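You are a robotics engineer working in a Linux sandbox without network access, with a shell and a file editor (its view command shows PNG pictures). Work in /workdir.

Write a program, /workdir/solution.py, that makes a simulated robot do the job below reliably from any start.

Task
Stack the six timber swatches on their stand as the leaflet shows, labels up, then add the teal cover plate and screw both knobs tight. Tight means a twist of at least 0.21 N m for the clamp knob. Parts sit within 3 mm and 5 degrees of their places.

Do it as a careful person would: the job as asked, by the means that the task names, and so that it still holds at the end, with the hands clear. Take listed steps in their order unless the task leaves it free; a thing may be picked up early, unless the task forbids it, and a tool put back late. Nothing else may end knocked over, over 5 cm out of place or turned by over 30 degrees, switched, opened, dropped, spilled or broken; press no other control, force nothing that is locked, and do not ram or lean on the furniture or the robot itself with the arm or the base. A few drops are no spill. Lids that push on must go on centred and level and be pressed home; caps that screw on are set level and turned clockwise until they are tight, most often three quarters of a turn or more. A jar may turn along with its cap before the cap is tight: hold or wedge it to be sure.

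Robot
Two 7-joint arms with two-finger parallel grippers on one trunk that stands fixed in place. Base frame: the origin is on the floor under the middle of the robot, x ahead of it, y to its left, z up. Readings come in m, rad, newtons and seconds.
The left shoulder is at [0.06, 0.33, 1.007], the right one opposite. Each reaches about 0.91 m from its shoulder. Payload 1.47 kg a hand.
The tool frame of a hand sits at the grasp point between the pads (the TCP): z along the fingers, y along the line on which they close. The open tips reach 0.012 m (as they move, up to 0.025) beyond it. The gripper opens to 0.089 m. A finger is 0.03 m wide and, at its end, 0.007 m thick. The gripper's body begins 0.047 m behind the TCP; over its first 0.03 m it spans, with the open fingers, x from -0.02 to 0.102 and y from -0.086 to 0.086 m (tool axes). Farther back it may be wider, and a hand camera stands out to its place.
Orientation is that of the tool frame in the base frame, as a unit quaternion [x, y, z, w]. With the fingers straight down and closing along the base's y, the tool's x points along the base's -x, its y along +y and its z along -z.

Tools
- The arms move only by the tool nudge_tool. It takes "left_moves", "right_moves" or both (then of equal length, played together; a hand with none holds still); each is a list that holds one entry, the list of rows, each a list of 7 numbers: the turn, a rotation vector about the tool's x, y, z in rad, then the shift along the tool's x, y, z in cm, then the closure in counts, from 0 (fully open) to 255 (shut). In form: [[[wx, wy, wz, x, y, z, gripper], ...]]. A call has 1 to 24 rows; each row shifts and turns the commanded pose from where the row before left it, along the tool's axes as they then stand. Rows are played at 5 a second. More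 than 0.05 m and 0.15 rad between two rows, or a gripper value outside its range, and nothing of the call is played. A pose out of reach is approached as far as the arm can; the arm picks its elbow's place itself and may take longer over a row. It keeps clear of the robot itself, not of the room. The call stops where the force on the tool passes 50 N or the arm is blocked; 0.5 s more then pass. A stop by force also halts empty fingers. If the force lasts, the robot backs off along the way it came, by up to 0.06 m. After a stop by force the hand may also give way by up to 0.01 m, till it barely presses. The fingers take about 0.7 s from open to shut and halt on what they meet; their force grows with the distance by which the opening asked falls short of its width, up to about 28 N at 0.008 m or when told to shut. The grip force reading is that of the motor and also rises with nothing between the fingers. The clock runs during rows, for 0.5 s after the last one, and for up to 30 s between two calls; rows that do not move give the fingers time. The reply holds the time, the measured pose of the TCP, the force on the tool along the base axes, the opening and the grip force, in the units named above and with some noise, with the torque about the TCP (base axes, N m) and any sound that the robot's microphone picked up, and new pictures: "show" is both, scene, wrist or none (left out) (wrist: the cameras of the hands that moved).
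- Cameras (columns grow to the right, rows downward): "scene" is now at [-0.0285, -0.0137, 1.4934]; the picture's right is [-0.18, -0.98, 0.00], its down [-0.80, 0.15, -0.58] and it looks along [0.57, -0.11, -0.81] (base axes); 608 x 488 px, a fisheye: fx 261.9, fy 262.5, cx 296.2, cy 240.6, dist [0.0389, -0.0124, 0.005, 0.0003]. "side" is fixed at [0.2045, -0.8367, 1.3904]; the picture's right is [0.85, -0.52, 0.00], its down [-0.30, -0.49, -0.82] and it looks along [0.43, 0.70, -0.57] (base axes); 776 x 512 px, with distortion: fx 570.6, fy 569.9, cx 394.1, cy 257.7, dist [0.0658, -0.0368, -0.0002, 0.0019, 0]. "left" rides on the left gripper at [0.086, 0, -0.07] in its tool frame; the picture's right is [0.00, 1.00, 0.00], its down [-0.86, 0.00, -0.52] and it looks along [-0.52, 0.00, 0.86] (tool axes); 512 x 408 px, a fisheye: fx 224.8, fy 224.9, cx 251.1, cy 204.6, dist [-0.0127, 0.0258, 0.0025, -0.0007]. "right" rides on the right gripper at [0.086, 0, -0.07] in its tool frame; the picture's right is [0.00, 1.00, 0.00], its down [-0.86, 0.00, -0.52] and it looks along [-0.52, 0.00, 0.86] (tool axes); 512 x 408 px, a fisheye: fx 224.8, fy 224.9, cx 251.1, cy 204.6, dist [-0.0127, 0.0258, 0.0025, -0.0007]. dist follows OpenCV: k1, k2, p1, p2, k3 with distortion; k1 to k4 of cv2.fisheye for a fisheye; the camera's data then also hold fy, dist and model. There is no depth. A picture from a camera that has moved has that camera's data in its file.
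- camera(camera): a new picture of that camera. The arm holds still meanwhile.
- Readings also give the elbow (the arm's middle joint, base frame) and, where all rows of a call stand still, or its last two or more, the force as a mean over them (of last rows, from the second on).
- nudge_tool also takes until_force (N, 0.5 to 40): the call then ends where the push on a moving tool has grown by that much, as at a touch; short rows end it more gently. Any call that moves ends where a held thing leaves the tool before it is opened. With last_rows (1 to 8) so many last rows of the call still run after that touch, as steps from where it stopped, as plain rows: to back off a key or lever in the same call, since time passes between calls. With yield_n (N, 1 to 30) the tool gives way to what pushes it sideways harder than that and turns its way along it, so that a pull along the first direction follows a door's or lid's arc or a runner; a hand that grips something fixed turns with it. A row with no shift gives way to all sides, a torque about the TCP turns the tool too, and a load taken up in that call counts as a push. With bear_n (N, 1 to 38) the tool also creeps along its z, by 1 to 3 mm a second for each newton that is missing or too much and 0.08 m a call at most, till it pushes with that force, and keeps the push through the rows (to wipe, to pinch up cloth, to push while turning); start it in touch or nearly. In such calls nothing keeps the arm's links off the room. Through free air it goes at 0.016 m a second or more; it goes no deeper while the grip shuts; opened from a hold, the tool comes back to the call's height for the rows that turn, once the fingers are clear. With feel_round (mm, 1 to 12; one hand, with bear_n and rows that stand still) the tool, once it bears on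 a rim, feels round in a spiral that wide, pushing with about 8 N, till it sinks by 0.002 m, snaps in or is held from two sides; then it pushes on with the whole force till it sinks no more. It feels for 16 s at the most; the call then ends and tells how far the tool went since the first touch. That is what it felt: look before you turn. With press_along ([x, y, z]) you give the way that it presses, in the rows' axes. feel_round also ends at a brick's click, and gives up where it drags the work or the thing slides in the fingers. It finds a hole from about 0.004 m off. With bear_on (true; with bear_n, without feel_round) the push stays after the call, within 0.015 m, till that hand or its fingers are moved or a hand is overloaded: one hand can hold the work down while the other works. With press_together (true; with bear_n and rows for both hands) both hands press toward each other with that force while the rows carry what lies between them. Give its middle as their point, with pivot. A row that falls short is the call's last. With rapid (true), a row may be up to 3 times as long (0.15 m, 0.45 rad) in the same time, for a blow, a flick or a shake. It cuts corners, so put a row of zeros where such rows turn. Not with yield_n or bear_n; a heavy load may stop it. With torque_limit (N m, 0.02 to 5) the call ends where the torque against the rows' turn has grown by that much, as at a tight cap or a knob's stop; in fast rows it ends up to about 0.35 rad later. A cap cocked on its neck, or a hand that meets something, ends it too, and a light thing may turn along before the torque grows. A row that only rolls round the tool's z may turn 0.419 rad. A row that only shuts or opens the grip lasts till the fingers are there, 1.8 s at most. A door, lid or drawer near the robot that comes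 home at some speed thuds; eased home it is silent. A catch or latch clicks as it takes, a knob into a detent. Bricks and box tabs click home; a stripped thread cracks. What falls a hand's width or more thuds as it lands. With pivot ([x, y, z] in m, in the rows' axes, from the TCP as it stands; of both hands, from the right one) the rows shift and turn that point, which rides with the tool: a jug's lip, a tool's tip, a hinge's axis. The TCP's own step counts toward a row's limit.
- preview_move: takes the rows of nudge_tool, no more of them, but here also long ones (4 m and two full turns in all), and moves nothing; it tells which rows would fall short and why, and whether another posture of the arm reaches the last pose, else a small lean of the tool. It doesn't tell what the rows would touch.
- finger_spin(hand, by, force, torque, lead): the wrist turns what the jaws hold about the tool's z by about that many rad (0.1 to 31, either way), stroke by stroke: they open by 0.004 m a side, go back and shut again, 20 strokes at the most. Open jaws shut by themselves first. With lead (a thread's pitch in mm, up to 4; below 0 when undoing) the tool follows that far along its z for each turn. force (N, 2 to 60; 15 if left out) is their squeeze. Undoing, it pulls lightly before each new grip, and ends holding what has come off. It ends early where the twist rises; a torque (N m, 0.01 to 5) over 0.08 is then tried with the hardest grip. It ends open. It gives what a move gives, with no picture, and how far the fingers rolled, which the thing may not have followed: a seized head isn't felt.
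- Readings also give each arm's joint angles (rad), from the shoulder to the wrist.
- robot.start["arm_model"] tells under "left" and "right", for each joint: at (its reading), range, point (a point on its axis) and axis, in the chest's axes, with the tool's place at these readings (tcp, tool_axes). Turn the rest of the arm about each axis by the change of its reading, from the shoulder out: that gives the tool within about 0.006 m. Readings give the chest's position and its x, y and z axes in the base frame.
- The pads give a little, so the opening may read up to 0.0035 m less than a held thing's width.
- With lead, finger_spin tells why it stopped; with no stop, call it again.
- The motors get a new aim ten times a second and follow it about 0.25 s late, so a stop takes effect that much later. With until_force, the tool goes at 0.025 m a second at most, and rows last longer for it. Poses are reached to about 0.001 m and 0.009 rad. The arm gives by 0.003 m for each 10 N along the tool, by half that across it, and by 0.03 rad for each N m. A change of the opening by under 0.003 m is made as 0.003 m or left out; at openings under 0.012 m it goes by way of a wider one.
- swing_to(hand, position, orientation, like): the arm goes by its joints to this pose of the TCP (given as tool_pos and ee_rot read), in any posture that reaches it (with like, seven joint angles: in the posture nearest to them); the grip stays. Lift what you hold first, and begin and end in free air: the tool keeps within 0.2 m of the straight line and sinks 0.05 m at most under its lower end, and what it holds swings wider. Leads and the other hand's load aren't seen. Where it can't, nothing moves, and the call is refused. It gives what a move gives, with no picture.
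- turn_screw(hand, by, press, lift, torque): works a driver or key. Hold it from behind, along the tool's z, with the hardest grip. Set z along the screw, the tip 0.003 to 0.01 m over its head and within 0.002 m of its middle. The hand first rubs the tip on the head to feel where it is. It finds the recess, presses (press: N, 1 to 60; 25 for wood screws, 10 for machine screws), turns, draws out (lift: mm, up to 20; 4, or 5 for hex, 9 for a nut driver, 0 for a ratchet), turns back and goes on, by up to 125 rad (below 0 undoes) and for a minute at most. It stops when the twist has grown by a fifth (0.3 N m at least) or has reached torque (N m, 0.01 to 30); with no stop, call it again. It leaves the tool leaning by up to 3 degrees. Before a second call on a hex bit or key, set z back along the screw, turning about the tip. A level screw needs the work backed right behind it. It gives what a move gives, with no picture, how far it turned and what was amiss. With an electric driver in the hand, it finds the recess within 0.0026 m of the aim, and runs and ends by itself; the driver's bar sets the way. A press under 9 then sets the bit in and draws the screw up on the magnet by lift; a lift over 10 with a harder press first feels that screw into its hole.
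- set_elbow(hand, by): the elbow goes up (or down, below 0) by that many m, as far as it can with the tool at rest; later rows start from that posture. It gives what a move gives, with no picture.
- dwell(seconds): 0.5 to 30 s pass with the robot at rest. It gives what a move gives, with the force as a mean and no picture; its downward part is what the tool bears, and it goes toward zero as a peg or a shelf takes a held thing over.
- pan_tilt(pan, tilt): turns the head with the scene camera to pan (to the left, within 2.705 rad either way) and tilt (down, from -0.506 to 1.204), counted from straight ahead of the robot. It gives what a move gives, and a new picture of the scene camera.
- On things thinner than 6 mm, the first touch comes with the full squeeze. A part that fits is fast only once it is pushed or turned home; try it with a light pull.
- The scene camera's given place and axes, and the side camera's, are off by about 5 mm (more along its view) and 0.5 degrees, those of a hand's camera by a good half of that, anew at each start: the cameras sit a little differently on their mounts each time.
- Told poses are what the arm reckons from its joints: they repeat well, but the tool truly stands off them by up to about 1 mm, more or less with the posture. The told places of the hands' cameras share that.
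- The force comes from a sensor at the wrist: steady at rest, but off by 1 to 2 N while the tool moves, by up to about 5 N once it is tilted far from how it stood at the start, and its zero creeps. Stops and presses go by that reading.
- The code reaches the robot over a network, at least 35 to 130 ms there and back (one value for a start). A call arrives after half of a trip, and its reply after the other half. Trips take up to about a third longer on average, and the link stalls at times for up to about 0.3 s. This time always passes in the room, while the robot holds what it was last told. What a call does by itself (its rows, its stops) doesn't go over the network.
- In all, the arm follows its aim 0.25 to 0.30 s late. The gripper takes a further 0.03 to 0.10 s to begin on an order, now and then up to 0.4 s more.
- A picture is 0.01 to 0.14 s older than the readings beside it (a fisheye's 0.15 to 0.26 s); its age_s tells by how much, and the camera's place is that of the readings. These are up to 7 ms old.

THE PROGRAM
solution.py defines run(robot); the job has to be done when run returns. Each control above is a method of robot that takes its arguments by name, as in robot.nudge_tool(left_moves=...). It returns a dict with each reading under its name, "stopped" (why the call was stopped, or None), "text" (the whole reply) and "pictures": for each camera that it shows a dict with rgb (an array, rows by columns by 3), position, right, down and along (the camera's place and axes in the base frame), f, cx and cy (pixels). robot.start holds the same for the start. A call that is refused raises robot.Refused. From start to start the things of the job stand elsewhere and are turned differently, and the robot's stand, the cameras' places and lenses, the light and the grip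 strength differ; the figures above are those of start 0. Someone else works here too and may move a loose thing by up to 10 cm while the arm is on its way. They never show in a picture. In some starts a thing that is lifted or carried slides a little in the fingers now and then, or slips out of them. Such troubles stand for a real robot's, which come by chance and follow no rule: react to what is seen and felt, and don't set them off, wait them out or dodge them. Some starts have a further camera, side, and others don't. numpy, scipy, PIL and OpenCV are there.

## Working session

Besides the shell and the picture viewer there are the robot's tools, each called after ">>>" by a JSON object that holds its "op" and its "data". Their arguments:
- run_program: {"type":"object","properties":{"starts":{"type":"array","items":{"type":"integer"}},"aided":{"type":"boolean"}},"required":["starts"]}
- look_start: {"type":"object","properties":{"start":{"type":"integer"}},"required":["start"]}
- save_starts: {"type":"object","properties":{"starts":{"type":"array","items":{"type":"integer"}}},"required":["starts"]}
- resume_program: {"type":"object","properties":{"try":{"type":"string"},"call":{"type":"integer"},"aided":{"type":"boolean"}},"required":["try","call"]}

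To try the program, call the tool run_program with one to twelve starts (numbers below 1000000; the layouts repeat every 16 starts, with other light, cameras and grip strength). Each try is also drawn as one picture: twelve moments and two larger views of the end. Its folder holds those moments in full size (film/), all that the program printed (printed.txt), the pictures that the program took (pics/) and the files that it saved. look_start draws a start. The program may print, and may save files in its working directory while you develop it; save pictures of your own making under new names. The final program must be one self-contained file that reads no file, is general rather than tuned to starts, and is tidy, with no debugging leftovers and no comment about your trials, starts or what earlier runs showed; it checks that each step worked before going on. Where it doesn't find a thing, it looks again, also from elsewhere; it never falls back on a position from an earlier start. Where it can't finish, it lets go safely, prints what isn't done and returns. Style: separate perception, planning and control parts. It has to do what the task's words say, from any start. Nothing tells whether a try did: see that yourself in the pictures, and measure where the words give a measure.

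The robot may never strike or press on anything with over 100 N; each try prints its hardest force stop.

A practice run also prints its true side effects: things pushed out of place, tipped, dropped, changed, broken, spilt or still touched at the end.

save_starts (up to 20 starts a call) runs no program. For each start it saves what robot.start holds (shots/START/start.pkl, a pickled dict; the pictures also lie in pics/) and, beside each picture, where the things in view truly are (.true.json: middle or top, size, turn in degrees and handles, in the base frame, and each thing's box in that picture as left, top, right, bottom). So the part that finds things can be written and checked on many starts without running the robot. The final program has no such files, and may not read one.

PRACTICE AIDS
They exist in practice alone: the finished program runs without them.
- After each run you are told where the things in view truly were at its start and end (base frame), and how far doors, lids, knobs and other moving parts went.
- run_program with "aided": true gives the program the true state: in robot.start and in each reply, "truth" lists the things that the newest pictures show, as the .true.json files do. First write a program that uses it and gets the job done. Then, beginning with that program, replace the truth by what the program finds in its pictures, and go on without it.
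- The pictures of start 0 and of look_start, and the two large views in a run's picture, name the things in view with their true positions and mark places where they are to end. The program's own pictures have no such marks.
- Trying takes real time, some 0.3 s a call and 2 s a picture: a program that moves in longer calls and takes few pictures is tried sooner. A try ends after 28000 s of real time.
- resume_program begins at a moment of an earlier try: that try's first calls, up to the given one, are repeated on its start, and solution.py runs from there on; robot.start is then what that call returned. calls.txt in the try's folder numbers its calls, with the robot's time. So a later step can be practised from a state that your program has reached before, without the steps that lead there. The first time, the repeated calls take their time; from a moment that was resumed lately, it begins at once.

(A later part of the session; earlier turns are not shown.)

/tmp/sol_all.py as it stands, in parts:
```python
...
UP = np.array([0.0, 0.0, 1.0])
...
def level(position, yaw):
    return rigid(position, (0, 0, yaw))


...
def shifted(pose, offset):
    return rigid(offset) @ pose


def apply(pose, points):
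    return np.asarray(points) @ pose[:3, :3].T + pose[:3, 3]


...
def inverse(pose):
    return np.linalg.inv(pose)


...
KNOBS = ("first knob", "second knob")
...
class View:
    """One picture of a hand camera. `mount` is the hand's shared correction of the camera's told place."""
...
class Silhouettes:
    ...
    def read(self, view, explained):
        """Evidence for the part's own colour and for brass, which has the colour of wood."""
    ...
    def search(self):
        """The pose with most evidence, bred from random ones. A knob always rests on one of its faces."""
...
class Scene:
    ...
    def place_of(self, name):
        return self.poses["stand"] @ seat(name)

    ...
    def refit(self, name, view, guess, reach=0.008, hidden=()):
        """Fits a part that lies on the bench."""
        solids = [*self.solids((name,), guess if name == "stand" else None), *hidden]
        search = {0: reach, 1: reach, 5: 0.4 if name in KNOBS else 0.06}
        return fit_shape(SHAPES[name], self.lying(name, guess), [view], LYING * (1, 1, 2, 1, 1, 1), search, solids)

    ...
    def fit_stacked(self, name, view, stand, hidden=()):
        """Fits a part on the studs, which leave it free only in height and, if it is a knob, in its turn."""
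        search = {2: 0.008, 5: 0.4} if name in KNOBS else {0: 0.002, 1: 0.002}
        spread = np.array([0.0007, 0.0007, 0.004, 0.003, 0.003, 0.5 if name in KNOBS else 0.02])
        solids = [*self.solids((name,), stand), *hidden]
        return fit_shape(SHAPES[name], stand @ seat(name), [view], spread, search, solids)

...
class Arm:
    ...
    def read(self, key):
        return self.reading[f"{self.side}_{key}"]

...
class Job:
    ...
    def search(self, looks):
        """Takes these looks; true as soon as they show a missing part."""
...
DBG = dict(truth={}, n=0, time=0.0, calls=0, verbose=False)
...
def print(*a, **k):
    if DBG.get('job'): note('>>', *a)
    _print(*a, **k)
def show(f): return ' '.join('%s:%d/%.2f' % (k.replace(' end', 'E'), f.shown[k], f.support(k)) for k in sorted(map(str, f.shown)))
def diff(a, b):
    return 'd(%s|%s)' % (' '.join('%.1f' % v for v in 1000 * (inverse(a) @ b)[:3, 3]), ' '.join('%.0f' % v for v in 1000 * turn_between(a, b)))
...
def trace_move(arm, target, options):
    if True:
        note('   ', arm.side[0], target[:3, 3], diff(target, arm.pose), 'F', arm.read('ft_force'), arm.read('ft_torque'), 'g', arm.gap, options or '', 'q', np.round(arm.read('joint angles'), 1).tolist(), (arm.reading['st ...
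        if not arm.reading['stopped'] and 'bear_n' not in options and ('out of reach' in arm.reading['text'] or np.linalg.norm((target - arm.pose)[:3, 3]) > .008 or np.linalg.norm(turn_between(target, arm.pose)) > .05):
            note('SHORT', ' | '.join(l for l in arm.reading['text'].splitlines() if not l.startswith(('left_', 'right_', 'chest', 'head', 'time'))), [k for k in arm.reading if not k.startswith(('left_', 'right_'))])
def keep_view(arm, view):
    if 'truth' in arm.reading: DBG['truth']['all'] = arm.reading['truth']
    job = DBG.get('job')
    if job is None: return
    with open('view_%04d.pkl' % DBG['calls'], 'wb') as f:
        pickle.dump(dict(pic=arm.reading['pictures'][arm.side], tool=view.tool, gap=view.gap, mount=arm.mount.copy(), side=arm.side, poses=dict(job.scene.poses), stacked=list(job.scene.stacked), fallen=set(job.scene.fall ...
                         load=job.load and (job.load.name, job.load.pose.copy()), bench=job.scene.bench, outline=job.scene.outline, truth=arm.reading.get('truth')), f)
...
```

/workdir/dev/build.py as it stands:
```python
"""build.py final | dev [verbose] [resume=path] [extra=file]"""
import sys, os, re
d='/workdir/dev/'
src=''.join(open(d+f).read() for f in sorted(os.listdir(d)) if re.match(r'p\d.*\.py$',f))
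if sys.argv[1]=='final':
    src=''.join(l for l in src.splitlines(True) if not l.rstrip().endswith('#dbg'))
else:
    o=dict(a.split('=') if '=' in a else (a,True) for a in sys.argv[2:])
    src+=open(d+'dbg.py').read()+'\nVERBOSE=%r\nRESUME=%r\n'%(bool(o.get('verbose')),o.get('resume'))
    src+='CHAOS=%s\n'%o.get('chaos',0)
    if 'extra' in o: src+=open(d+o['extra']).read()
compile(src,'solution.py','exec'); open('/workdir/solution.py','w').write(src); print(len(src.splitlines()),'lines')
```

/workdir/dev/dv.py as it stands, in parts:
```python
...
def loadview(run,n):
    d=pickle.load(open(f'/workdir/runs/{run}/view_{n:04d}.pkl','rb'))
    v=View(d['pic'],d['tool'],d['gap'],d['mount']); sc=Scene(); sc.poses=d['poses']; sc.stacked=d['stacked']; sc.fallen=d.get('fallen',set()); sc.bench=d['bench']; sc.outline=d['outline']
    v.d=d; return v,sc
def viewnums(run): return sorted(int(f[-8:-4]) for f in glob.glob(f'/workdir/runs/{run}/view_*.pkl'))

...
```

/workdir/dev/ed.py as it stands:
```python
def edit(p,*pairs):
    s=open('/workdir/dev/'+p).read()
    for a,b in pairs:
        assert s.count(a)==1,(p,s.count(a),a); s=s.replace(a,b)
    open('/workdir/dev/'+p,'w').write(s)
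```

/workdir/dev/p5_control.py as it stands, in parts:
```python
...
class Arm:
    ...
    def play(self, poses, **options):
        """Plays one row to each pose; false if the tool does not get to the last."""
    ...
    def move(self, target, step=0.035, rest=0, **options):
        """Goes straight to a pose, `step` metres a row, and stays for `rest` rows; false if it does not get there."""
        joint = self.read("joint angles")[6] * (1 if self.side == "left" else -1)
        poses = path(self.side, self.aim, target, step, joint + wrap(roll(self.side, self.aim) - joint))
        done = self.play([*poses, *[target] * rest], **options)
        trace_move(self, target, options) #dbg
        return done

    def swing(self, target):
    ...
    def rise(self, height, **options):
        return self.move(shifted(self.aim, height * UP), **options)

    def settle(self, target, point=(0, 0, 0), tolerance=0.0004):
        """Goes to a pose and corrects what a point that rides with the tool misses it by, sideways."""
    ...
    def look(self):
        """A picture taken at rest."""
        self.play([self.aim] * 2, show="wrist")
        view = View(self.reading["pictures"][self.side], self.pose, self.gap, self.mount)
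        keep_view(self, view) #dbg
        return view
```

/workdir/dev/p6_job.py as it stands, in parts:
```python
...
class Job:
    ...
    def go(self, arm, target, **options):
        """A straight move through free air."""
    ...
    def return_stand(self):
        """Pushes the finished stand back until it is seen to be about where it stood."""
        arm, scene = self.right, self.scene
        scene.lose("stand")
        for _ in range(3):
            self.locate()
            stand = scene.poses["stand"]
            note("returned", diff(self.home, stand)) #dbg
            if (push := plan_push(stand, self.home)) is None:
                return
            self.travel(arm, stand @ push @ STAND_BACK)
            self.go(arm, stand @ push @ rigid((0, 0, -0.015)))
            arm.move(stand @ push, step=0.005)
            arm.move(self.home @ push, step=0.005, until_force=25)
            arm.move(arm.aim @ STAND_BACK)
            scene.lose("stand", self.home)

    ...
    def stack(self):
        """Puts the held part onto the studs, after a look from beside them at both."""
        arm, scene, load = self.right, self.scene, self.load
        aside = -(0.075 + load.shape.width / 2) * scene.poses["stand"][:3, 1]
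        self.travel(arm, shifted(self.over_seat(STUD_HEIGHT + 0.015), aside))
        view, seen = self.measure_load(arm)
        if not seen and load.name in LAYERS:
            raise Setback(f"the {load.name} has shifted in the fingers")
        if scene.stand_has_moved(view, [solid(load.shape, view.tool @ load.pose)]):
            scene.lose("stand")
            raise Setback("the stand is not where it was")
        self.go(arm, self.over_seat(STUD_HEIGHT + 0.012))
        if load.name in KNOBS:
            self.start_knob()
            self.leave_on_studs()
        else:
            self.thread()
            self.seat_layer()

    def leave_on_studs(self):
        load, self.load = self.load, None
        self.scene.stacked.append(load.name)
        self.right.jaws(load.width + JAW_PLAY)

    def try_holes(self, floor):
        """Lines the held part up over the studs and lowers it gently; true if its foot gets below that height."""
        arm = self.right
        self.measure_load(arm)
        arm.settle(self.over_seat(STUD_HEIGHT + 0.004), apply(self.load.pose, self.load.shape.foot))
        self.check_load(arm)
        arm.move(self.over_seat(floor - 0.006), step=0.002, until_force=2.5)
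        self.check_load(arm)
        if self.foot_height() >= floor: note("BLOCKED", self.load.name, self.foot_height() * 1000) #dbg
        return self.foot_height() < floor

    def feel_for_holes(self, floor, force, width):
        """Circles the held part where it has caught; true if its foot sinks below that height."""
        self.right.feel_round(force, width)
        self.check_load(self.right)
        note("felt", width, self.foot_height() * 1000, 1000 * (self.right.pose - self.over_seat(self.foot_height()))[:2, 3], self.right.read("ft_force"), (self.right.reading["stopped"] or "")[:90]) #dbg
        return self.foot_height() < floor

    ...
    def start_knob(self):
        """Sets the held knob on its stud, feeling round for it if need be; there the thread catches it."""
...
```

```bash
cd /workdir/dev; cat > t34.py <<'E'
from dv import *
import re
DBG['quiet']=True
for run in sorted(os.listdir('/workdir/runs')):
    if run[:3]!='028': continue
    L=open(f'/workdir/runs/{run}/log.txt').read().splitlines()
    last=[int(re.match(r'\[(\d+)',l)[1]) for l in L if 'confirm stand' in l][-1]
    ks=[last]+[int(re.match(r'\[(\d+)',l)[1]) for l in L if re.search(r'knob \w+ knob d\(',l)]
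    print(run)
    t0=None
    for k in ks:
        v,sc=loadview(run,k); tr=v.d['truth']; s=[t for t in tr if t['name']=='swatch stand'][0]
        T=level([*s['centre'][:2],.753],np.radians(s['yaw'])); t0=T if t0 is None else t0
        s0=sc.poses['stand']; f=sc.refit('stand',v,s0,.006); 
        n=[x for x in sc.stacked if x in KNOBS][-1:]
        kd=diff(sc.place_of(n[0]),sc.fit_stacked(n[0],v,s0).pose) if n else ''
        print('  ',k,'true',diff(t0,T),'fit',diff(s0,f.pose),show(f),kd)
E
python t34.py
```

```text
028_start1000
   317 true d(0.0 -0.0 0.0|0 0 0) fit d(-0.1 0.0 0.1|-0 0 -0) holeE:1/1.00 labelE:20/1.00 mark:4/0.37 side:100/1.00 stud:8/0.62 
   362 true d(0.0 -0.0 0.0|0 0 0) fit d(-0.3 -0.5 -0.0|-1 0 1) holeE:1/1.00 mark:2/1.00 side:80/1.00 d(-0.7 -1.0 7.6|-0 0 -72)
   396 true d(0.0 -0.0 0.0|0 0 0) fit d(-0.2 -0.5 0.0|-1 0 2) holeE:1/1.00 mark:2/1.00 side:80/1.00 d(-0.9 -0.8 -0.0|-0 -0 -111)
   458 true d(0.0 -0.0 0.0|0 0 0) fit d(-0.6 -0.2 0.1|-1 0 2) labelE:10/1.00 mark:3/0.77 side:84/1.00 d(-1.2 -0.6 7.3|0 0 73)
   493 true d(0.0 -0.0 0.0|0 0 0) fit d(-0.6 -0.5 0.0|-1 0 1) labelE:20/1.00 mark:3/0.98 side:86/1.00 d(0.0 -0.8 1.0|0 -0 -172)
028_start1008
   340 true d(-0.0 0.0 0.0|0 0 0) fit d(-0.1 -0.2 0.1|-0 0 -0) holeE:1/1.00 labelE:20/1.00 mark:4/0.44 side:100/1.00 stud:8/0.75 
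   367 true d(-0.0 0.0 0.0|0 0 0) fit d(-0.5 -0.3 -0.2|-0 0 1) holeE:1/1.00 mark:3/0.81 side:81/1.00 d(-0.9 -0.5 7.0|-0 -0 41)
   391 true d(-0.0 0.0 0.0|0 0 0) fit d(-0.6 -0.4 -0.0|-0 0 1) holeE:1/1.00 mark:3/0.89 side:80/1.00 d(-0.9 -0.6 0.1|0 -1 53)
   441 true d(-0.0 0.0 0.0|0 0 0) fit d(-0.6 -0.3 -0.1|-0 0 2) labelE:20/1.00 mark:4/1.00 side:86/1.00 d(-1.0 -0.6 7.3|0 -0 -120)
   473 true d(-0.0 0.0 0.0|0 0 0) fit d(-0.5 -0.4 0.0|-0 0 2) labelE:20/1.00 mark:3/1.00 side:86/1.00 d(-1.0 -0.7 -0.3|0 -1 -70)
028_start309
   381 true d(-0.0 0.0 0.0|0 0 0) fit d(-0.2 0.1 -0.0|-0 0 0) holeE:1/1.00 labelE:20/1.00 mark:3/0.00 side:100/1.00 stud:4/0.75 
   406 true d(-0.1 -1.0 0.0|0 0 17) fit d(-0.9 -1.7 -0.2|-0 0 12) holeE:1/1.00 mark:2/1.00 side:76/1.00 d(-0.5 -0.6 7.2|0 0 526)
   408 true d(-0.1 -1.0 0.0|0 0 17) fit d(-0.4 -1.4 0.0|-0 0 12) holeE:2/1.00 mark:3/0.85 side:79/1.00 d(0.6 -2.6 9.2|0 -0 -374)
   432 true d(-0.1 -1.0 0.0|0 0 17) fit d(-0.5 -1.5 -0.0|-0 0 12) holeE:1/1.00 mark:2/1.00 side:76/1.00 d(0.5 -1.7 1.8|-0 -0 -326)
   434 true d(-0.1 -1.0 0.0|0 0 17) fit d(-0.3 -1.4 -0.1|-0 0 12) holeE:2/1.00 mark:3/0.90 side:79/1.00 d(-0.9 -2.3 -0.2|-0 -0 373)
   495 true d(-0.1 -1.0 0.0|0 0 17) fit d(-1.2 -1.4 -0.1|-0 0 11) mark:3/0.84 side:83/1.00 d(-0.4 -2.0 8.0|-0 -0 -5)
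   520 true d(-0.1 -1.0 0.0|0 0 17) fit d(-1.5 -1.5 0.1|-0 0 12) mark:3/0.97 side:82/1.00 d(0.2 -2.1 1.6|0 -0 -369)
028_start312
   328 true d(0.0 0.0 0.0|0 0 0) fit d(-0.1 0.3 -0.1|-1 0 -0) holeE:1/1.00 labelE:20/1.00 mark:4/0.46 side:100/1.00 stud:4/0.75 
   372 true d(0.0 0.0 0.0|0 0 0) fit d(-0.6 -0.4 -0.0|-1 0 1) holeE:1/1.00 mark:2/1.00 side:79/1.00 d(-1.3 -1.1 7.2|-0 -0 3)
   399 true d(0.0 0.0 0.0|0 0 0) fit d(-0.5 -0.3 0.2|-1 0 1) holeE:1/1.00 mark:2/1.00 side:80/1.00 d(-0.9 -0.9 0.4|-0 -0 164)
   458 true d(0.0 0.0 0.0|0 0 0) fit d(-0.9 -0.1 0.2|-1 0 0) labelE:12/1.00 mark:3/0.98 side:86/1.00 d(-1.0 -0.8 7.7|-0 -0 28)
   488 true d(0.0 0.0 0.0|0 0 0) fit d(-0.4 -0.1 0.2|-1 0 0) labelE:9/1.00 mark:3/0.94 side:88/1.00 d(-0.4 -0.7 0.5|0 -1 -296)
028_start313
   313 true d(0.0 -0.0 0.0|0 0 0) fit d(-0.1 0.0 0.2|-0 0 -0) holeE:1/1.00 labelE:20/1.00 mark:4/0.69 side:100/1.00 stud:8/0.50 
   338 true d(0.0 -0.0 0.0|0 0 0) fit d(-0.2 -0.2 -0.2|-0 0 -1) holeE:1/1.00 mark:2/1.00 side:78/1.00 d(-1.1 -0.4 7.0|0 -0 -69)
   362 true d(0.0 -0.0 0.0|0 0 0) fit d(-0.3 -0.1 0.1|-0 0 -1) holeE:1/1.00 mark:2/1.00 side:78/1.00 d(-0.3 -0.3 0.5|0 -0 128)
   420 true d(0.0 -0.0 0.0|0 0 0) fit d(-0.4 0.2 -0.0|-0 0 -2) mark:3/1.00 side:88/1.00 d(-0.7 -0.1 7.2|0 0 -24)
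   452 true d(0.0 -0.0 0.0|0 0 0) fit d(-0.5 0.1 0.2|-0 0 -2) labelE:1/1.00 mark:3/0.83 side:86/1.00 d(-0.7 -0.2 0.2|0 -1 -342)
028_start314
   344 true d(0.0 0.0 0.0|0 0 0) fit d(0.1 -0.1 0.1|0 0 1) holeE:1/1.00 labelE:20/1.00 mark:4/0.48 side:100/1.00 stud:8/0.75 
   369 true d(0.0 0.0 0.0|0 0 0) fit d(-0.1 -0.3 -0.2|0 0 1) holeE:1/1.00 mark:3/0.89 side:79/1.00 d(-0.7 -0.4 7.3|-0 0 10)
   401 true d(0.0 0.0 0.0|0 0 0) fit d(-0.2 -0.5 -0.1|0 0 1) holeE:1/1.00 mark:3/0.87 side:78/1.00 d(-0.7 -0.6 0.2|-0 -0 121)
   472 true d(0.0 0.0 0.0|0 0 0) fit d(-0.5 -0.4 -0.1|0 0 4) mark:4/1.00 side:76/1.00 d(-1.0 -0.5 7.5|-0 1 -8)
   478 true d(0.0 0.0 0.0|0 0 0) fit d(-0.7 -0.3 -0.0|0 0 4) labelE:2/1.00 mark:4/1.00 side:86/1.00 d(-1.2 -0.4 7.3|-0 -0 60)
   507 true d(0.0 0.0 0.0|0 0 0) fit d(-0.8 -0.5 0.1|0 0 4) labelE:2/1.00 mark:4/1.00 side:86/1.00 d(-1.0 -0.6 0.1|-0 -1 -78)
028_start315
   316 true d(0.0 0.0 0.0|0 0 0) fit d(-0.1 -0.1 0.1|0 0 0) holeE:1/1.00 labelE:20/1.00 mark:4/1.00 side:100/1.00 stud:8/0.38 
   342 true d(-1.2 -0.7 0.0|0 0 17) fit d(-0.8 -1.5 0.1|-0 0 12) holeE:1/1.00 mark:3/0.85 side:77/1.00 d(0.2 -2.8 9.4|-0 -0 -281)
   368 true d(-1.2 -0.7 0.0|0 0 17) fit d(-0.5 -1.5 -0.0|-0 0 12) holeE:1/1.00 mark:2/1.00 side:80/1.00 d(-0.3 -2.0 0.9|-0 -0 -115)
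   370 true d(-1.2 -0.7 0.0|0 0 17) fit d(-0.3 -1.6 -0.4|-0 0 11) holeE:2/1.00 mark:4/0.89 side:84/1.00 d(-0.2 -2.7 0.1|-0 -1 101)
   435 true d(-1.2 -0.7 0.0|0 0 17) fit d(-1.2 -1.2 0.1|-0 0 12) labelE:20/1.00 mark:4/0.91 side:86/1.00 d(-0.0 -2.0 9.0|-0 -0 -695)
   467 true d(-1.2 -0.7 0.0|0 0 17) fit d(-1.1 -1.2 0.1|-0 0 12) labelE:20/1.00 mark:4/0.96 side:86/1.00 d(-0.8 -1.9 0.7|0 -1 -414)
028_start316
   358 true d(0.0 0.0 0.0|0 0 0) fit d(-0.1 -0.0 0.1|-1 0 -0) holeE:1/1.00 labelE:20/1.00 mark:4/0.60 side:100/1.00 stud:8/0.88 
   381 true d(0.0 0.0 0.0|0 0 0) fit d(-0.8 0.0 -0.1|-1 0 2) holeE:1/1.00 mark:2/1.00 side:80/1.00 d(-1.3 -0.6 7.0|-0 -1 33)
   409 true d(0.0 0.0 0.0|0 0 0) fit d(-0.0 -0.2 -0.3|-1 0 1) holeE:1/1.00 mark:2/1.00 side:80/1.00 d(-1.1 -0.8 -0.6|0 -1 -59)
   465 true d(0.0 0.0 0.0|0 0 0) fit d(-0.4 -0.4 0.0|-1 0 3) labelE:20/1.00 mark:4/0.91 side:86/1.00 d(-1.1 -0.9 7.0|-0 -0 -12)
   491 true d(0.0 0.0 0.0|0 0 0) fit d(-0.4 -0.5 0.0|-1 0 2) labelE:20/1.00 mark:4/0.89 side:86/1.00 d(-1.2 -1.0 -0.6|-0 -1 58)
028_start317
   335 true d(0.0 0.0 0.0|0 0 0) fit d(-0.1 0.1 -0.1|-1 0 -0) holeE:2/1.00 labelE:20/1.00 mark:4/0.25 side:100/1.00 stud:4/1.00 
   363 true d(0.0 0.0 0.0|0 0 0) fit d(-0.3 -0.2 -0.1|-1 1 -0) holeE:1/1.00 mark:2/1.00 side:80/1.00 d(-1.3 -0.7 7.1|-0 -1 -34)
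   385 true d(0.0 0.0 0.0|0 0 0) fit d(-0.1 -0.5 0.1|-1 1 0) holeE:1/1.00 mark:2/1.00 side:80/1.00 d(-1.4 -1.0 -0.5|-0 -1 104)
   440 true d(0.0 0.0 0.0|0 0 0) fit d(-0.7 -0.3 0.0|-1 0 1) labelE:14/1.00 mark:3/1.00 side:87/1.00 d(-1.4 -0.9 7.1|-0 -1 -8)
   462 true d(0.0 0.0 0.0|0 0 0) fit d(-0.6 -0.4 0.3|-1 0 0) labelE:20/1.00 mark:3/0.98 side:86/1.00 d(-1.2 -0.9 0.2|0 -1 -312)
028_start318
   328 true d(0.0 0.0 0.0|0 0 0) fit d(0.0 0.1 -0.1|-1 0 0) holeE:1/1.00 labelE:20/1.00 mark:4/0.75 side:100/1.00 stud:4/1.00 
   352 true d(0.0 0.0 0.0|0 0 0) fit d(-0.4 -0.3 -0.1|-1 0 -0) holeE:1/1.00 mark:2/1.00 side:76/1.00 d(-0.7 -0.6 7.3|-0 -0 -31)
   374 true d(0.0 0.0 0.0|0 0 0) fit d(0.0 -0.2 0.1|-1 0 -0) holeE:1/1.00 mark:2/1.00 side:76/1.00 d(-0.7 -0.5 -0.0|-0 -0 155)
   437 true d(0.0 0.0 0.0|0 0 0) fit d(-0.3 -0.1 -0.2|-1 0 0) mark:3/1.00 side:86/1.00 d(-0.6 -0.5 7.2|0 -0 -63)
   464 true d(0.0 0.0 0.0|0 0 0) fit d(-0.6 -0.3 -0.2|-1 0 0) mark:3/0.93 side:85/1.00 d(-0.8 -0.6 -0.3|0 -1 -371)
028_start319
   374 true d(-0.0 -0.0 0.0|0 0 0) fit d(0.3 0.1 -0.2|-0 0 0) holeE:2/1.00 labelE:20/1.00 mark:4/0.47 side:100/1.00 stud:4/1.00 
   400 true d(-0.0 -0.0 0.0|0 0 0) fit d(-0.3 -0.2 0.2|0 0 2) holeE:1/0.00 mark:2/1.00 side:80/1.00 d(-0.8 -0.5 7.3|0 0 -52)
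   422 true d(-0.0 -0.0 0.0|0 0 0) fit d(0.1 -0.1 -0.1|0 0 2) holeE:1/1.00 mark:2/1.00 side:80/1.00 d(-0.5 -0.4 -0.1|-0 -0 144)
   474 true d(-0.0 -0.0 0.0|0 0 0) fit d(-0.6 -0.4 0.1|0 0 2) labelE:20/1.00 mark:3/0.87 side:84/1.00 d(-0.7 -0.6 7.3|-0 0 -63)
   500 true d(-0.0 -0.0 0.0|0 0 0) fit d(-0.5 -0.1 0.3|0 0 2) labelE:20/1.00 mark:3/0.98 side:86/1.00 d(-1.0 -0.3 -0.3|-0 -1 54)
```

```bash
cd /workdir/dev; cat > t35.py <<'E'
from dv import *
import re
DBG['quiet']=True
D=[];E=[]
for run in sorted(os.listdir('/workdir/runs')):
    if run[:3] not in ('022','023','028'): continue
    L=open(f'/workdir/runs/{run}/log.txt').read().splitlines()
    ks=[int(re.match(r'\[(\d+)',l)[1]) for l in L if re.search(r'knob \w+ knob d\(',l)]
    for k in (ks[-1],viewnums(run)[-1]):
        v,sc=loadview(run,k); tr=v.d['truth']; s=[t for t in tr if t['name']=='swatch stand'][0]
        kn=sorted([np.array(t['centre'][:2]) for t in tr if 'knob' in t['name']],key=lambda p:-np.linalg.norm(p-s['centre'][:2]))
        if len(kn)==2:
            D.append([np.linalg.norm(p-s['centre'][:2]) for p in kn])
            if k==ks[-1]:
                f=sc.fit_stacked(KNOBS[1],v,sc.poses['stand'])
                E.append(np.r_[apply(inverse(sc.place_of(KNOBS[0])),[*kn[0],0])[:2],apply(inverse(sc.place_of(KNOBS[1])),[*kn[1],0.85])[:2],apply(inverse(sc.poses['stand']),[*s['centre'][:2],.753])[:2],(inverse(sc.place_of(KNOBS[1]))@f.pose)[:2,3]])
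print(len(D),np.mean(D,0)*1000,np.std(D,0)*1000); print(np.array(E)*1000,np.mean(E,0)*1000,np.median(E,0)*1000)
E
python t35.py; cd ../runs; grep -h " felt 0.00[12]" 028_*/log.txt | cut -c1-80
```

```text
44 [90.089  34.0812] [0.3615 0.3876]
[[-1.0671 -2.9072 -0.7358 -2.3986 -0.2976 -1.912  -0.7249 -1.7821]
 [-1.5579 -0.3374 -0.8651  0.4178 -0.8885  0.4167 -1.218  -1.1179]
 [-0.6348 -1.3105 -0.1727 -0.8657 -0.6666 -0.4076  0.0415 -0.6827]
 [-1.489  -0.2077 -1.2101 -0.0391 -0.7279 -0.1152 -0.1523 -0.3888]
 [ 0.5405  0.3615  0.4906  0.9544  0.6004  0.8654 -0.7712 -0.4343]
 [-0.3279 -0.9732 -0.3854 -0.3528  0.0631 -0.5956 -0.6786 -0.7903]
 [-1.1284 -2.6242 -1.2188 -1.5072 -0.3368 -1.0203 -0.5642 -2.3025]
 [ 0.3114  0.9409  0.2974  1.0474  0.4026  0.83   -0.9342 -0.2694]
 [ 0.0601 -3.9395 -0.0929 -2.5901  0.5994 -1.2946 -0.7952 -2.2725]
 [-0.7884 -0.7787 -0.8653 -0.5003 -0.5389 -0.502  -1.2594 -0.6361]
 [-0.4246 -0.0381 -0.1006  0.3656 -0.893   0.7216 -0.8233 -0.5471]
 [-1.0552 -1.5323 -1.3129 -0.7733 -0.9918  0.0189  0.0229 -0.8471]
 [-0.6144 -0.9176 -0.0382 -0.4912 -0.1258  0.3497 -1.0428 -0.693 ]
 [-0.9217 -3.0865 -0.1882 -2.0945 -0.8389 -1.3944  0.1717 -2.0701]
 [-2.3661 -1.2238 -1.7077 -1.0006 -1.5122 -0.9335 -0.3832 -0.6516]
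 [ 0.3443 -0.3852  0.1298 -0.7797 -0.0481 -0.5863 -0.7289 -0.2405]
 [-0.4365 -0.0442 -0.0017  0.3266  0.1045  0.6614 -0.9903 -0.6313]
 [-0.4661 -3.4085 -0.669  -2.5765 -0.8623 -1.5966 -0.8398 -1.882 ]
 [-1.9463 -1.7968 -1.3351 -0.8439 -0.9302 -0.311  -1.1987 -1.022 ]
 [-0.7908 -1.0532  0.3983 -0.4774 -0.1064 -0.2746 -1.1558 -0.925 ]
 [-1.0888 -1.1288 -0.2473 -0.1251 -0.7482  0.0242 -0.7505 -0.6099]
 [ 0.1133 -0.2748 -0.568  -0.0605  0.1203  0.1846 -0.97   -0.3065]] [-0.7152 -1.2121 -0.4727 -0.653  -0.3919 -0.3123 -0.7157 -0.9592] [-0.7116 -1.0132 -0.3164 -0.4957 -0.4378 -0.2928 -0.7832 -0.6878]
[206 365] felt 0.001 36.0255 [0.448  1.2343] [-0.3, -0.2, 0.9] stopped in row 1 
[283 482] felt 0.001 60.0857 [0.0532 0.6431] [0.6, 0.2, 0.1] stopped in row 1 (r
[187 346] felt 0.002 12.0406 [0.234  0.0331] [0.7, 0.7, -0.5] 
[267 481] felt 0.002 39.919 [0.6631 0.2692] [0.2, 0.5, 0.6] stopped in row 1 (ri
[321 582] felt 0.001 47.6544 [-1.0098  1.1123] [-0.3, -2.7, 5.0] 
[150 304] felt 0.001 24.2147 [-0.147   1.5887] [0.8, -1.1, 4.7] 
[198 402] felt 0.001 35.8273 [0.4714 1.3665] [-2.8, -0.8, 4.2] 
[248 491] felt 0.001 47.7458 [-0.078   1.2136] [0.3, 0.0, 0.3] stopped in row 1 
[293 570] felt 0.001 59.6579 [-0.4992  1.5857] [-0.5, -0.6, 2.7] 
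[251 454] felt 0.001 48.1086 [0.143  0.9134] [-1.0, -0.6, 3.4] 
[90 179] felt 0.001 0.4953 [ 1.0472 -0.18  ] [-0.6, 2.5, 0.0] 
[237 428] felt 0.002 36.0689 [-0.5612  0.705 ] [-0.6, 0.3, 3.7] 
[286 507] felt 0.001 47.9049 [0.1959 0.4466] [-1.0, 0.2, 0.8] stopped in row 1 (
[311 550] felt 0.001 59.7184 [0.8518 0.1275] [-0.8, 0.2, 0.7] stopped in row 1 (
[338 593] felt 0.001 71.7806 [ 0.8275 -0.0608] [-0.3, 0.7, 0.4] stopped in row 1
[297 518] felt 0.001 48.2862 [-0.5165  0.4357] [0.3, -0.2, 0.7] stopped in row 1
[352 616] felt 0.001 72.1189 [0.1711 0.2257] [-0.4, 0.1, 4.0] 
[138 261] felt 0.001 11.5343 [-0.2314  0.1607] [0.1, -0.2, 0.1] stopped in row 1
[167 312] felt 0.001 23.9756 [0.3554 0.2771] [-0.5, 0.0, 0.4] stopped in row 1 (
[220 407] felt 0.001 36.054 [0.4789 0.8634] [-0.8, -0.9, 1.1] stopped in row 1 (
[302 543] felt 0.001 60.3477 [0.0745 0.1437] [-0.1, -0.4, 0.8] stopped in row 1 
[64 140] felt 0.001 0.4872 [ 0.4541 -0.1259] [-0.5, -0.4, 0.2] 
[158 301] felt 0.001 24.0212 [ 0.6124 -0.2937] [-0.5, 0.7, 4.0] 
[340 591] felt 0.001 59.938 [ 0.2825 -0.3774] [-1.8, 0.3, 4.3] 
```

```bash
cd /workdir/dev; python - <<'E'
from ed import edit
edit('p6_job.py',
('''            self.start_knob()
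            self.leave_on_studs()
''','''            self.start_knob()
'''),
('''        for _ in range(3):
            if self.try_holes(floor) or self.feel_for_holes(floor, 6, 0.003):
                return
            arm.rise(0.008, step=0.003, until_force=5)
        self.measured = None
''','''        self.measured = None           # feeling round may shift the stand
        for width in (0.002, 0.003, 0.003):
            if self.try_holes(floor) or self.feel_for_holes(floor, 6, width):
                self.leave_on_studs()
                arm.rise(0.035)
                return
            arm.rise(0.008, step=0.003, until_force=5)
'''),
('''        arm = self.right
        self.go(arm, shifted(grip, (arm.aim[2, 3] - grip[2, 3]) * UP))
''','''        arm = self.right
        over = shifted(grip, (arm.aim[2, 3] - grip[2, 3]) * UP)
        self.go(arm, over)
        arm.settle(over, tolerance=0.0015)
'''))
edit('p5_control.py',
('''        done = self.play([*poses, *[target] * rest], **options)
        trace_move(self, target, options) #dbg
        return done
''','''        done = self.play([*poses, *[target] * rest], **options) #dbg
        trace_move(self, target, options) #dbg
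        return done #dbg
        return self.play([*poses, *[target] * rest], **options)
'''),
('''        view = View(self.reading["pictures"][self.side], self.pose, self.gap, self.mount)
        keep_view(self, view) #dbg
        return view
''','''        view = View(self.reading["pictures"][self.side], self.pose, self.gap, self.mount) #dbg
        keep_view(self, view) #dbg
        return view #dbg
        return View(self.reading["pictures"][self.side], self.pose, self.gap, self.mount)
'''))
E
grep -n "def start_knob" -A16 p6_job.py; python build.py dev
```

```text
491:    def start_knob(self):
492-        """Sets the held knob on its stud, feeling round for it if need be; there the thread catches it."""
493-        arm, floor = self.right, STUD_HEIGHT - 0.0035
494-        self.measured = None           # feeling round may shift the stand
495-        for width in (0.002, 0.003, 0.003):
496-            if self.try_holes(floor) or self.feel_for_holes(floor, 6, width):
497-                self.leave_on_studs()
498-                arm.rise(0.035)
499-                return
500-            arm.rise(0.008, step=0.003, until_force=5)
501-        raise Setback(f"the {self.load.name} does not go onto its stud")
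502-
503-    def knob_grip(self, name, knob, hand_roll):
504-        """The upright grip on two flats of a knob on its stud, about at that roll of the hand."""
505-        yaw = heading("right", knob) + hand_roll
506-        yaw += wrap(yaw_of(knob) - yaw, KNOB.symmetry)
507-        height = max(knob[2, 3], self.scene.place_of(name)[2, 3]) + 0.0018
2157 lines
```

>>> {"op": "run_program", "data": {"starts": [315,309,1011,1012,1013,1014,1015,1016,1017,1018], "aided": true}}

```text
start 315: the program ran to its end; ended at 1219 s after 521 calls; force stops 0; side effects: none; picture: runs/029_start315/film.png
truly, at the start (base frame, m): swatch stand middle [0.787, -0.126, 0.793], turned -88.0 degrees; ipe swatch middle [0.745, -0.395, 0.746], turned 1.0 degrees; teak swatch middle [0.722, 0.065, 0.746], turned 2.0 degrees; cedar swatch middle [0.709, -0.487, 0.746], turned 4.0 degrees; oak swatch middle [0.752, 0.282, 0.746], turned 19.0 degrees; larch swatch middle [0.666, 0.175, 0.746], turned 6.0 degrees; pine swatch middle [0.725, -0.315, 0.746], turned 3.0 degrees; cover plate middle [0.677, -0.062, 0.744], turned -84.0 degrees; clamp knob middle [0.604, -0.156, 0.748], turned -91.0 degrees; clamp knob middle [0.652, -0.231, 0.748], turned -62.0 degrees
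truly, at the end (base frame, m): swatch stand middle [0.78, -0.121, 0.793], turned -90.0 degrees; ipe swatch middle [0.78, -0.119, 0.759], turned -90.0 degrees; teak swatch middle [0.779, -0.11, 0.771], turned -90.0 degrees; cedar swatch middle [0.78, -0.1, 0.783], turned -90.0 degrees; oak swatch middle [0.78, -0.089, 0.795], turned -90.0 degrees; larch swatch middle [0.78, -0.079, 0.807], turned -90.0 degrees; pine swatch middle [0.78, -0.069, 0.819], turned -90.0 degrees; cover plate middle [0.78, -0.06, 0.829], turned 90.0 degrees; clamp knob middle [0.78, -0.031, 0.841], turned -159.0 degrees; clamp knob middle [0.78, -0.087, 0.841], turned -71.0 degrees
The first knob took a twist of 0.29 N m.
Setback: the fingers missed the second knob.
The second knob took a twist of 0.29 N m.
The stack is built and both knobs are tight.

start 309: the program ran to its end; ended at 1398 s after 623 calls; force stops 0; side effects: none; picture: runs/029_start309/film.png
truly, at the start (base frame, m): swatch stand middle [0.785, -0.134, 0.793], turned -104.0 degrees; ipe swatch middle [0.689, -0.385, 0.746], turned 2.0 degrees; teak swatch middle [0.716, 0.069, 0.746], turned 9.0 degrees; cedar swatch middle [0.724, -0.468, 0.746], turned -1.0 degrees; oak swatch middle [0.654, 0.279, 0.746], turned 11.0 degrees; larch swatch middle [0.749, 0.165, 0.746], turned 11.0 degrees; pine swatch middle [0.733, -0.31, 0.746], turned 1.0 degrees; cover plate middle [0.602, -0.057, 0.744], turned -94.0 degrees; clamp knob middle [0.672, -0.15, 0.748], turned -91.0 degrees; clamp knob middle [0.653, -0.212, 0.748], turned -112.0 degrees
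truly, at the end (base frame, m): swatch stand middle [0.778, -0.135, 0.793], turned -107.0 degrees; ipe swatch middle [0.779, -0.134, 0.759], turned -107.0 degrees; teak swatch middle [0.782, -0.124, 0.771], turned -107.0 degrees; cedar swatch middle [0.785, -0.115, 0.783], turned -107.0 degrees; oak swatch middle [0.788, -0.105, 0.795], turned -107.0 degrees; larch swatch middle [0.791, -0.094, 0.807], turned -107.0 degrees; pine swatch middle [0.793, -0.086, 0.819], turned -107.0 degrees; cover plate middle [0.797, -0.076, 0.829], turned 73.0 degrees; clamp knob middle [0.788, -0.102, 0.841], turned -1.0 degrees; clamp knob middle [0.805, -0.049, 0.841], turned 135.0 degrees
Setback: the fingers missed the first knob.
Setback: the fingers missed the first knob.
Setback: the fingers missed the first knob.
The first knob took a twist of 0.31 N m.
The second knob took a twist of 0.30 N m.
The stack is built and both knobs are tight.

start 1011: the program ran to its end; ended at 1243 s after 527 calls; force stops 0; side effects: none; picture: runs/029_start1011/film.png
truly, at the start (base frame, m): swatch stand middle [0.751, -0.092, 0.793], turned -92.0 degrees; ipe swatch middle [0.753, -0.4, 0.746], turned -1.0 degrees; teak swatch middle [0.718, 0.084, 0.746], turned -2.0 degrees; cedar swatch middle [0.742, -0.528, 0.746], turned 1.0 degrees; oak swatch middle [0.635, 0.283, 0.746], turned 23.0 degrees; larch swatch middle [0.73, 0.18, 0.746], turned -7.0 degrees; pine swatch middle [0.73, -0.29, 0.746], turned 29.0 degrees; cover plate middle [0.611, -0.016, 0.744], turned -78.0 degrees; clamp knob middle [0.652, -0.162, 0.748], turned -58.0 degrees; clamp knob middle [0.549, -0.114, 0.748], turned -99.0 degrees
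truly, at the end (base frame, m): swatch stand middle [0.742, -0.11, 0.793], turned -94.0 degrees; ipe swatch middle [0.743, -0.108, 0.759], turned -94.0 degrees; teak swatch middle [0.743, -0.097, 0.771], turned -94.0 degrees; cedar swatch middle [0.744, -0.088, 0.783], turned -94.0 degrees; oak swatch middle [0.745, -0.077, 0.795], turned -94.0 degrees; larch swatch middle [0.745, -0.069, 0.807], turned -94.0 degrees; pine swatch middle [0.745, -0.057, 0.819], turned -94.0 degrees; cover plate middle [0.747, -0.048, 0.829], turned 86.0 degrees; clamp knob middle [0.744, -0.076, 0.841], turned 151.0 degrees; clamp knob middle [0.748, -0.02, 0.841], turned 111.0 degrees
The first knob took a twist of 0.30 N m.
The second knob took a twist of 0.29 N m.
The stack is built and both knobs are tight.

start 1012: the program ran to its end; ended at 1396 s after 652 calls; force stops 0; side effects: none; picture: runs/029_start1012/film.png
truly, at the start (base frame, m): swatch stand middle [0.772, -0.126, 0.793], turned -110.0 degrees; ipe swatch middle [0.768, -0.408, 0.746], turned 1.0 degrees; teak swatch middle [0.71, 0.081, 0.746], turned 11.0 degrees; cedar swatch middle [0.713, -0.526, 0.746], turned -17.0 degrees; oak swatch middle [0.698, 0.296, 0.746], turned 8.0 degrees; larch swatch middle [0.68, 0.197, 0.746], turned 6.0 degrees; pine swatch middle [0.661, -0.31, 0.746], turned -9.0 degrees; cover plate middle [0.631, -0.048, 0.744], turned -95.0 degrees; clamp knob middle [0.63, -0.148, 0.748], turned -86.0 degrees; clamp knob middle [0.642, -0.221, 0.748], turned -118.0 degrees
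truly, at the end (base frame, m): swatch stand middle [0.754, -0.151, 0.793], turned -111.0 degrees; ipe swatch middle [0.754, -0.15, 0.759], turned -111.0 degrees; teak swatch middle [0.758, -0.141, 0.771], turned -111.0 degrees; cedar swatch middle [0.761, -0.13, 0.783], turned -112.0 degrees; oak swatch middle [0.764, -0.122, 0.795], turned -111.0 degrees; larch swatch middle [0.768, -0.112, 0.806], turned -112.0 degrees; pine swatch middle [0.771, -0.103, 0.818], turned -111.0 degrees; cover plate middle [0.775, -0.094, 0.828], turned -110.0 degrees; clamp knob middle [0.786, -0.067, 0.841], turned 4.0 degrees; clamp knob middle [0.766, -0.12, 0.841], turned 46.0 degrees
Setback: the cover slipped out of the fingers.
Setback: the teak slipped out of the fingers.
Setback: the cedar slipped out of the fingers.
The first knob took a twist of 0.28 N m.
The second knob took a twist of 0.28 N m.
The stack is built and both knobs are tight.

start 1013: the program ran to its end; ended at 1362 s after 607 calls; force stops 0; side effects: none; picture: runs/029_start1013/film.png
truly, at the start (base frame, m): swatch stand middle [0.785, -0.134, 0.793], turned -104.0 degrees; ipe swatch middle [0.689, -0.385, 0.746], turned 2.0 degrees; teak swatch middle [0.716, 0.069, 0.746], turned 9.0 degrees; cedar swatch middle [0.724, -0.468, 0.746], turned -1.0 degrees; oak swatch middle [0.654, 0.279, 0.746], turned 11.0 degrees; larch swatch middle [0.749, 0.166, 0.746], turned 11.0 degrees; pine swatch middle [0.733, -0.31, 0.746], turned 1.0 degrees; cover plate middle [0.602, -0.056, 0.744], turned -94.0 degrees; clamp knob middle [0.672, -0.149, 0.748], turned -91.0 degrees; clamp knob middle [0.653, -0.211, 0.748], turned -112.0 degrees
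truly, at the end (base frame, m): swatch stand middle [0.779, -0.144, 0.793], turned -105.0 degrees; ipe swatch middle [0.78, -0.143, 0.759], turned -105.0 degrees; teak swatch middle [0.782, -0.133, 0.771], turned -105.0 degrees; cedar swatch middle [0.784, -0.123, 0.783], turned -105.0 degrees; oak swatch middle [0.787, -0.113, 0.795], turned -105.0 degrees; larch swatch middle [0.79, -0.104, 0.807], turned -105.0 degrees; pine swatch middle [0.792, -0.094, 0.819], turned -105.0 degrees; cover plate middle [0.795, -0.085, 0.829], turned 75.0 degrees; clamp knob middle [0.802, -0.057, 0.841], turned 92.0 degrees; clamp knob middle [0.787, -0.111, 0.841], turned 93.0 degrees
Setback: the fingers missed the first knob.
Setback: the fingers missed the pine.
Setback: the fingers missed the pine.
Setback: the fingers missed the pine.
Setback: the fingers missed the pine.
The first knob took a twist of 0.29 N m.
The second knob took a twist of 0.32 N m.
The stack is built and both knobs are tight.

start 1014: the program ran to its end; ended at 1228 s after 518 calls; force stops 0; side effects: none; picture: runs/029_start1014/film.png
truly, at the start (base frame, m): swatch stand middle [0.765, -0.106, 0.793], turned -81.0 degrees; ipe swatch middle [0.712, -0.395, 0.746], turned 5.0 degrees; teak swatch middle [0.652, 0.094, 0.746], turned 2.0 degrees; cedar swatch middle [0.747, -0.519, 0.746], turned 12.0 degrees; oak swatch middle [0.728, 0.28, 0.746], turned 12.0 degrees; larch swatch middle [0.654, 0.183, 0.746], turned -3.0 degrees; pine swatch middle [0.661, -0.302, 0.746], turned 9.0 degrees; cover plate middle [0.62, -0.013, 0.744], turned -82.0 degrees; clamp knob middle [0.604, -0.161, 0.748], turned -102.0 degrees; clamp knob middle [0.651, -0.228, 0.748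], turned -97.0 degrees
truly, at the end (base frame, m): swatch stand middle [0.756, -0.092, 0.793], turned -83.0 degrees; ipe swatch middle [0.756, -0.09, 0.759], turned -82.0 degrees; teak swatch middle [0.755, -0.08, 0.771], turned -82.0 degrees; cedar swatch middle [0.754, -0.07, 0.783], turned -83.0 degrees; oak swatch middle [0.752, -0.061, 0.795], turned -82.0 degrees; larch swatch middle [0.751, -0.049, 0.807], turned -83.0 degrees; pine swatch middle [0.75, -0.041, 0.819], turned -83.0 degrees; cover plate middle [0.748, -0.031, 0.829], turned 97.0 degrees; clamp knob middle [0.744, -0.003, 0.841], turned -148.0 degrees; clamp knob middle [0.751, -0.058, 0.841], turned 157.0 degrees
The first knob took a twist of 0.28 N m.
The second knob took a twist of 0.29 N m.
The stack is built and both knobs are tight.

start 1015: the program ran to its end; ended at 1219 s after 529 calls; force stops 0; side effects: none; picture: runs/029_start1015/film.png
truly, at the start (base frame, m): swatch stand middle [0.759, -0.101, 0.793], turned -82.0 degrees; ipe swatch middle [0.718, -0.406, 0.746], turned -1.0 degrees; teak swatch middle [0.714, 0.08, 0.746], turned 2.0 degrees; cedar swatch middle [0.706, -0.517, 0.746], turned -9.0 degrees; oak swatch middle [0.678, 0.266, 0.746], turned 9.0 degrees; larch swatch middle [0.679, 0.181, 0.746], turned 4.0 degrees; pine swatch middle [0.673, -0.314, 0.746], turned -1.0 degrees; cover plate middle [0.6, -0.041, 0.744], turned -115.0 degrees; clamp knob middle [0.62, -0.174, 0.748], turned -93.0 degrees; clamp knob middle [0.56, -0.157, 0.748], turned -118.0 degrees
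truly, at the end (base frame, m): swatch stand middle [0.745, -0.089, 0.793], turned -83.0 degrees; ipe swatch middle [0.746, -0.087, 0.759], turned -83.0 degrees; teak swatch middle [0.743, -0.078, 0.771], turned -83.0 degrees; cedar swatch middle [0.743, -0.068, 0.783], turned -82.0 degrees; oak swatch middle [0.741, -0.057, 0.795], turned -83.0 degrees; larch swatch middle [0.74, -0.048, 0.807], turned -83.0 degrees; pine swatch middle [0.739, -0.037, 0.819], turned -82.0 degrees; cover plate middle [0.737, -0.028, 0.828], turned 98.0 degrees; clamp knob middle [0.741, -0.055, 0.841], turned -180.0 degrees; clamp knob middle [0.734, 0.0, 0.841], turned 68.0 degrees
Setback: the fingers missed the cover.
The first knob took a twist of 0.29 N m.
The second knob took a twist of 0.31 N m.
The stack is built and both knobs are tight.

start 1016: the program ran to its end; ended at 1226 s after 540 calls; force stops 0; side effects: none; picture: runs/029_start1016/film.png
truly, at the start (base frame, m): swatch stand middle [0.733, -0.104, 0.793], turned -90.0 degrees; ipe swatch middle [0.72, -0.383, 0.746], turned -1.0 degrees; teak swatch middle [0.67, 0.096, 0.746], turned -7.0 degrees; cedar swatch middle [0.633, -0.494, 0.746], turned -3.0 degrees; oak swatch middle [0.783, 0.277, 0.746], turned 8.0 degrees; larch swatch middle [0.729, 0.175, 0.746], turned -2.0 degrees; pine swatch middle [0.644, -0.295, 0.746], turned -1.0 degrees; cover plate middle [0.605, -0.045, 0.744], turned -83.0 degrees; clamp knob middle [0.604, -0.137, 0.748], turned -118.0 degrees; clamp knob middle [0.565, -0.201, 0.748], turned -99.0 degrees
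truly, at the end (base frame, m): swatch stand middle [0.725, -0.118, 0.793], turned -91.0 degrees; ipe swatch middle [0.724, -0.117, 0.759], turned -91.0 degrees; teak swatch middle [0.725, -0.107, 0.771], turned -91.0 degrees; cedar swatch middle [0.726, -0.097, 0.783], turned -91.0 degrees; oak swatch middle [0.726, -0.087, 0.795], turned -91.0 degrees; larch swatch middle [0.726, -0.077, 0.807], turned -91.0 degrees; pine swatch middle [0.727, -0.067, 0.819], turned -91.0 degrees; cover plate middle [0.726, -0.057, 0.829], turned 89.0 degrees; clamp knob middle [0.727, -0.028, 0.841], turned 24.0 degrees; clamp knob middle [0.726, -0.084, 0.841], turned 98.0 degrees
Setback: the larch slipped out of the fingers.
The first knob took a twist of 0.30 N m.
The second knob took a twist of 0.33 N m.
The stack is built and both knobs are tight.

start 1017: the program ran to its end; ended at 1249 s after 540 calls; force stops 0; side effects: none; picture: runs/029_start1017/film.png
truly, at the start (base frame, m): swatch stand middle [0.748, -0.13, 0.793], turned -81.0 degrees; ipe swatch middle [0.723, -0.396, 0.746], turned -5.0 degrees; teak swatch middle [0.67, 0.093, 0.746], turned 8.0 degrees; cedar swatch middle [0.682, -0.508, 0.746], turned 17.0 degrees; oak swatch middle [0.769, 0.288, 0.746], turned 33.0 degrees; larch swatch middle [0.738, 0.18, 0.746], turned 0.0 degrees; pine swatch middle [0.739, -0.311, 0.746], turned -1.0 degrees; cover plate middle [0.59, -0.053, 0.744], turned -88.0 degrees; clamp knob middle [0.59, -0.16, 0.748], turned -112.0 degrees; clamp knob middle [0.622, -0.228, 0.748], turned -77.0 degrees
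truly, at the end (base frame, m): swatch stand middle [0.741, -0.135, 0.793], turned -82.0 degrees; ipe swatch middle [0.741, -0.134, 0.759], turned -82.0 degrees; teak swatch middle [0.738, -0.125, 0.771], turned -82.0 degrees; cedar swatch middle [0.738, -0.114, 0.783], turned -82.0 degrees; oak swatch middle [0.736, -0.104, 0.795], turned -82.0 degrees; larch swatch middle [0.735, -0.093, 0.807], turned -82.0 degrees; pine swatch middle [0.734, -0.084, 0.819], turned -82.0 degrees; cover plate middle [0.732, -0.074, 0.829], turned 98.0 degrees; clamp knob middle [0.728, -0.046, 0.841], turned 26.0 degrees; clamp knob middle [0.736, -0.102, 0.841], turned -153.0 degrees
Setback: the larch slipped out of the fingers.
The first knob took a twist of 0.30 N m.
The second knob took a twist of 0.28 N m.
The stack is built and both knobs are tight.

start 1018: the program ran to its end; ended at 1377 s after 581 calls; force stops 0; side effects: none; picture: runs/029_start1018/film.png
truly, at the start (base frame, m): swatch stand middle [0.735, -0.116, 0.793], turned -93.0 degrees; ipe swatch middle [0.675, -0.4, 0.746], turned -6.0 degrees; teak swatch middle [0.696, 0.076, 0.746], turned 4.0 degrees; cedar swatch middle [0.816, -0.518, 0.746], turned -16.0 degrees; oak swatch middle [0.698, 0.282, 0.746], turned -30.0 degrees; larch swatch middle [0.688, 0.158, 0.746], turned -2.0 degrees; pine swatch middle [0.641, -0.307, 0.746], turned 5.0 degrees; cover plate middle [0.59, -0.065, 0.744], turned -103.0 degrees; clamp knob middle [0.644, -0.153, 0.748], turned -103.0 degrees; clamp knob middle [0.571, -0.216, 0.748], turned -75.0 degrees
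truly, at the end (base frame, m): swatch stand middle [0.725, -0.118, 0.793], turned -94.0 degrees; ipe swatch middle [0.726, -0.116, 0.759], turned -94.0 degrees; teak swatch middle [0.727, -0.105, 0.771], turned -94.0 degrees; cedar swatch middle [0.727, -0.096, 0.783], turned -94.0 degrees; oak swatch middle [0.728, -0.085, 0.795], turned -94.0 degrees; larch swatch middle [0.729, -0.076, 0.807], turned -94.0 degrees; pine swatch middle [0.729, -0.066, 0.819], turned -94.0 degrees; cover plate middle [0.729, -0.055, 0.829], turned 86.0 degrees; clamp knob middle [0.727, -0.084, 0.841], turned 98.0 degrees; clamp knob middle [0.732, -0.028, 0.841], turned 104.0 degrees
Setback: the cover slipped out of the fingers.
The first knob took a twist of 0.29 N m.
The second knob took a twist of 0.34 N m.
The stack is built and both knobs are tight.
```

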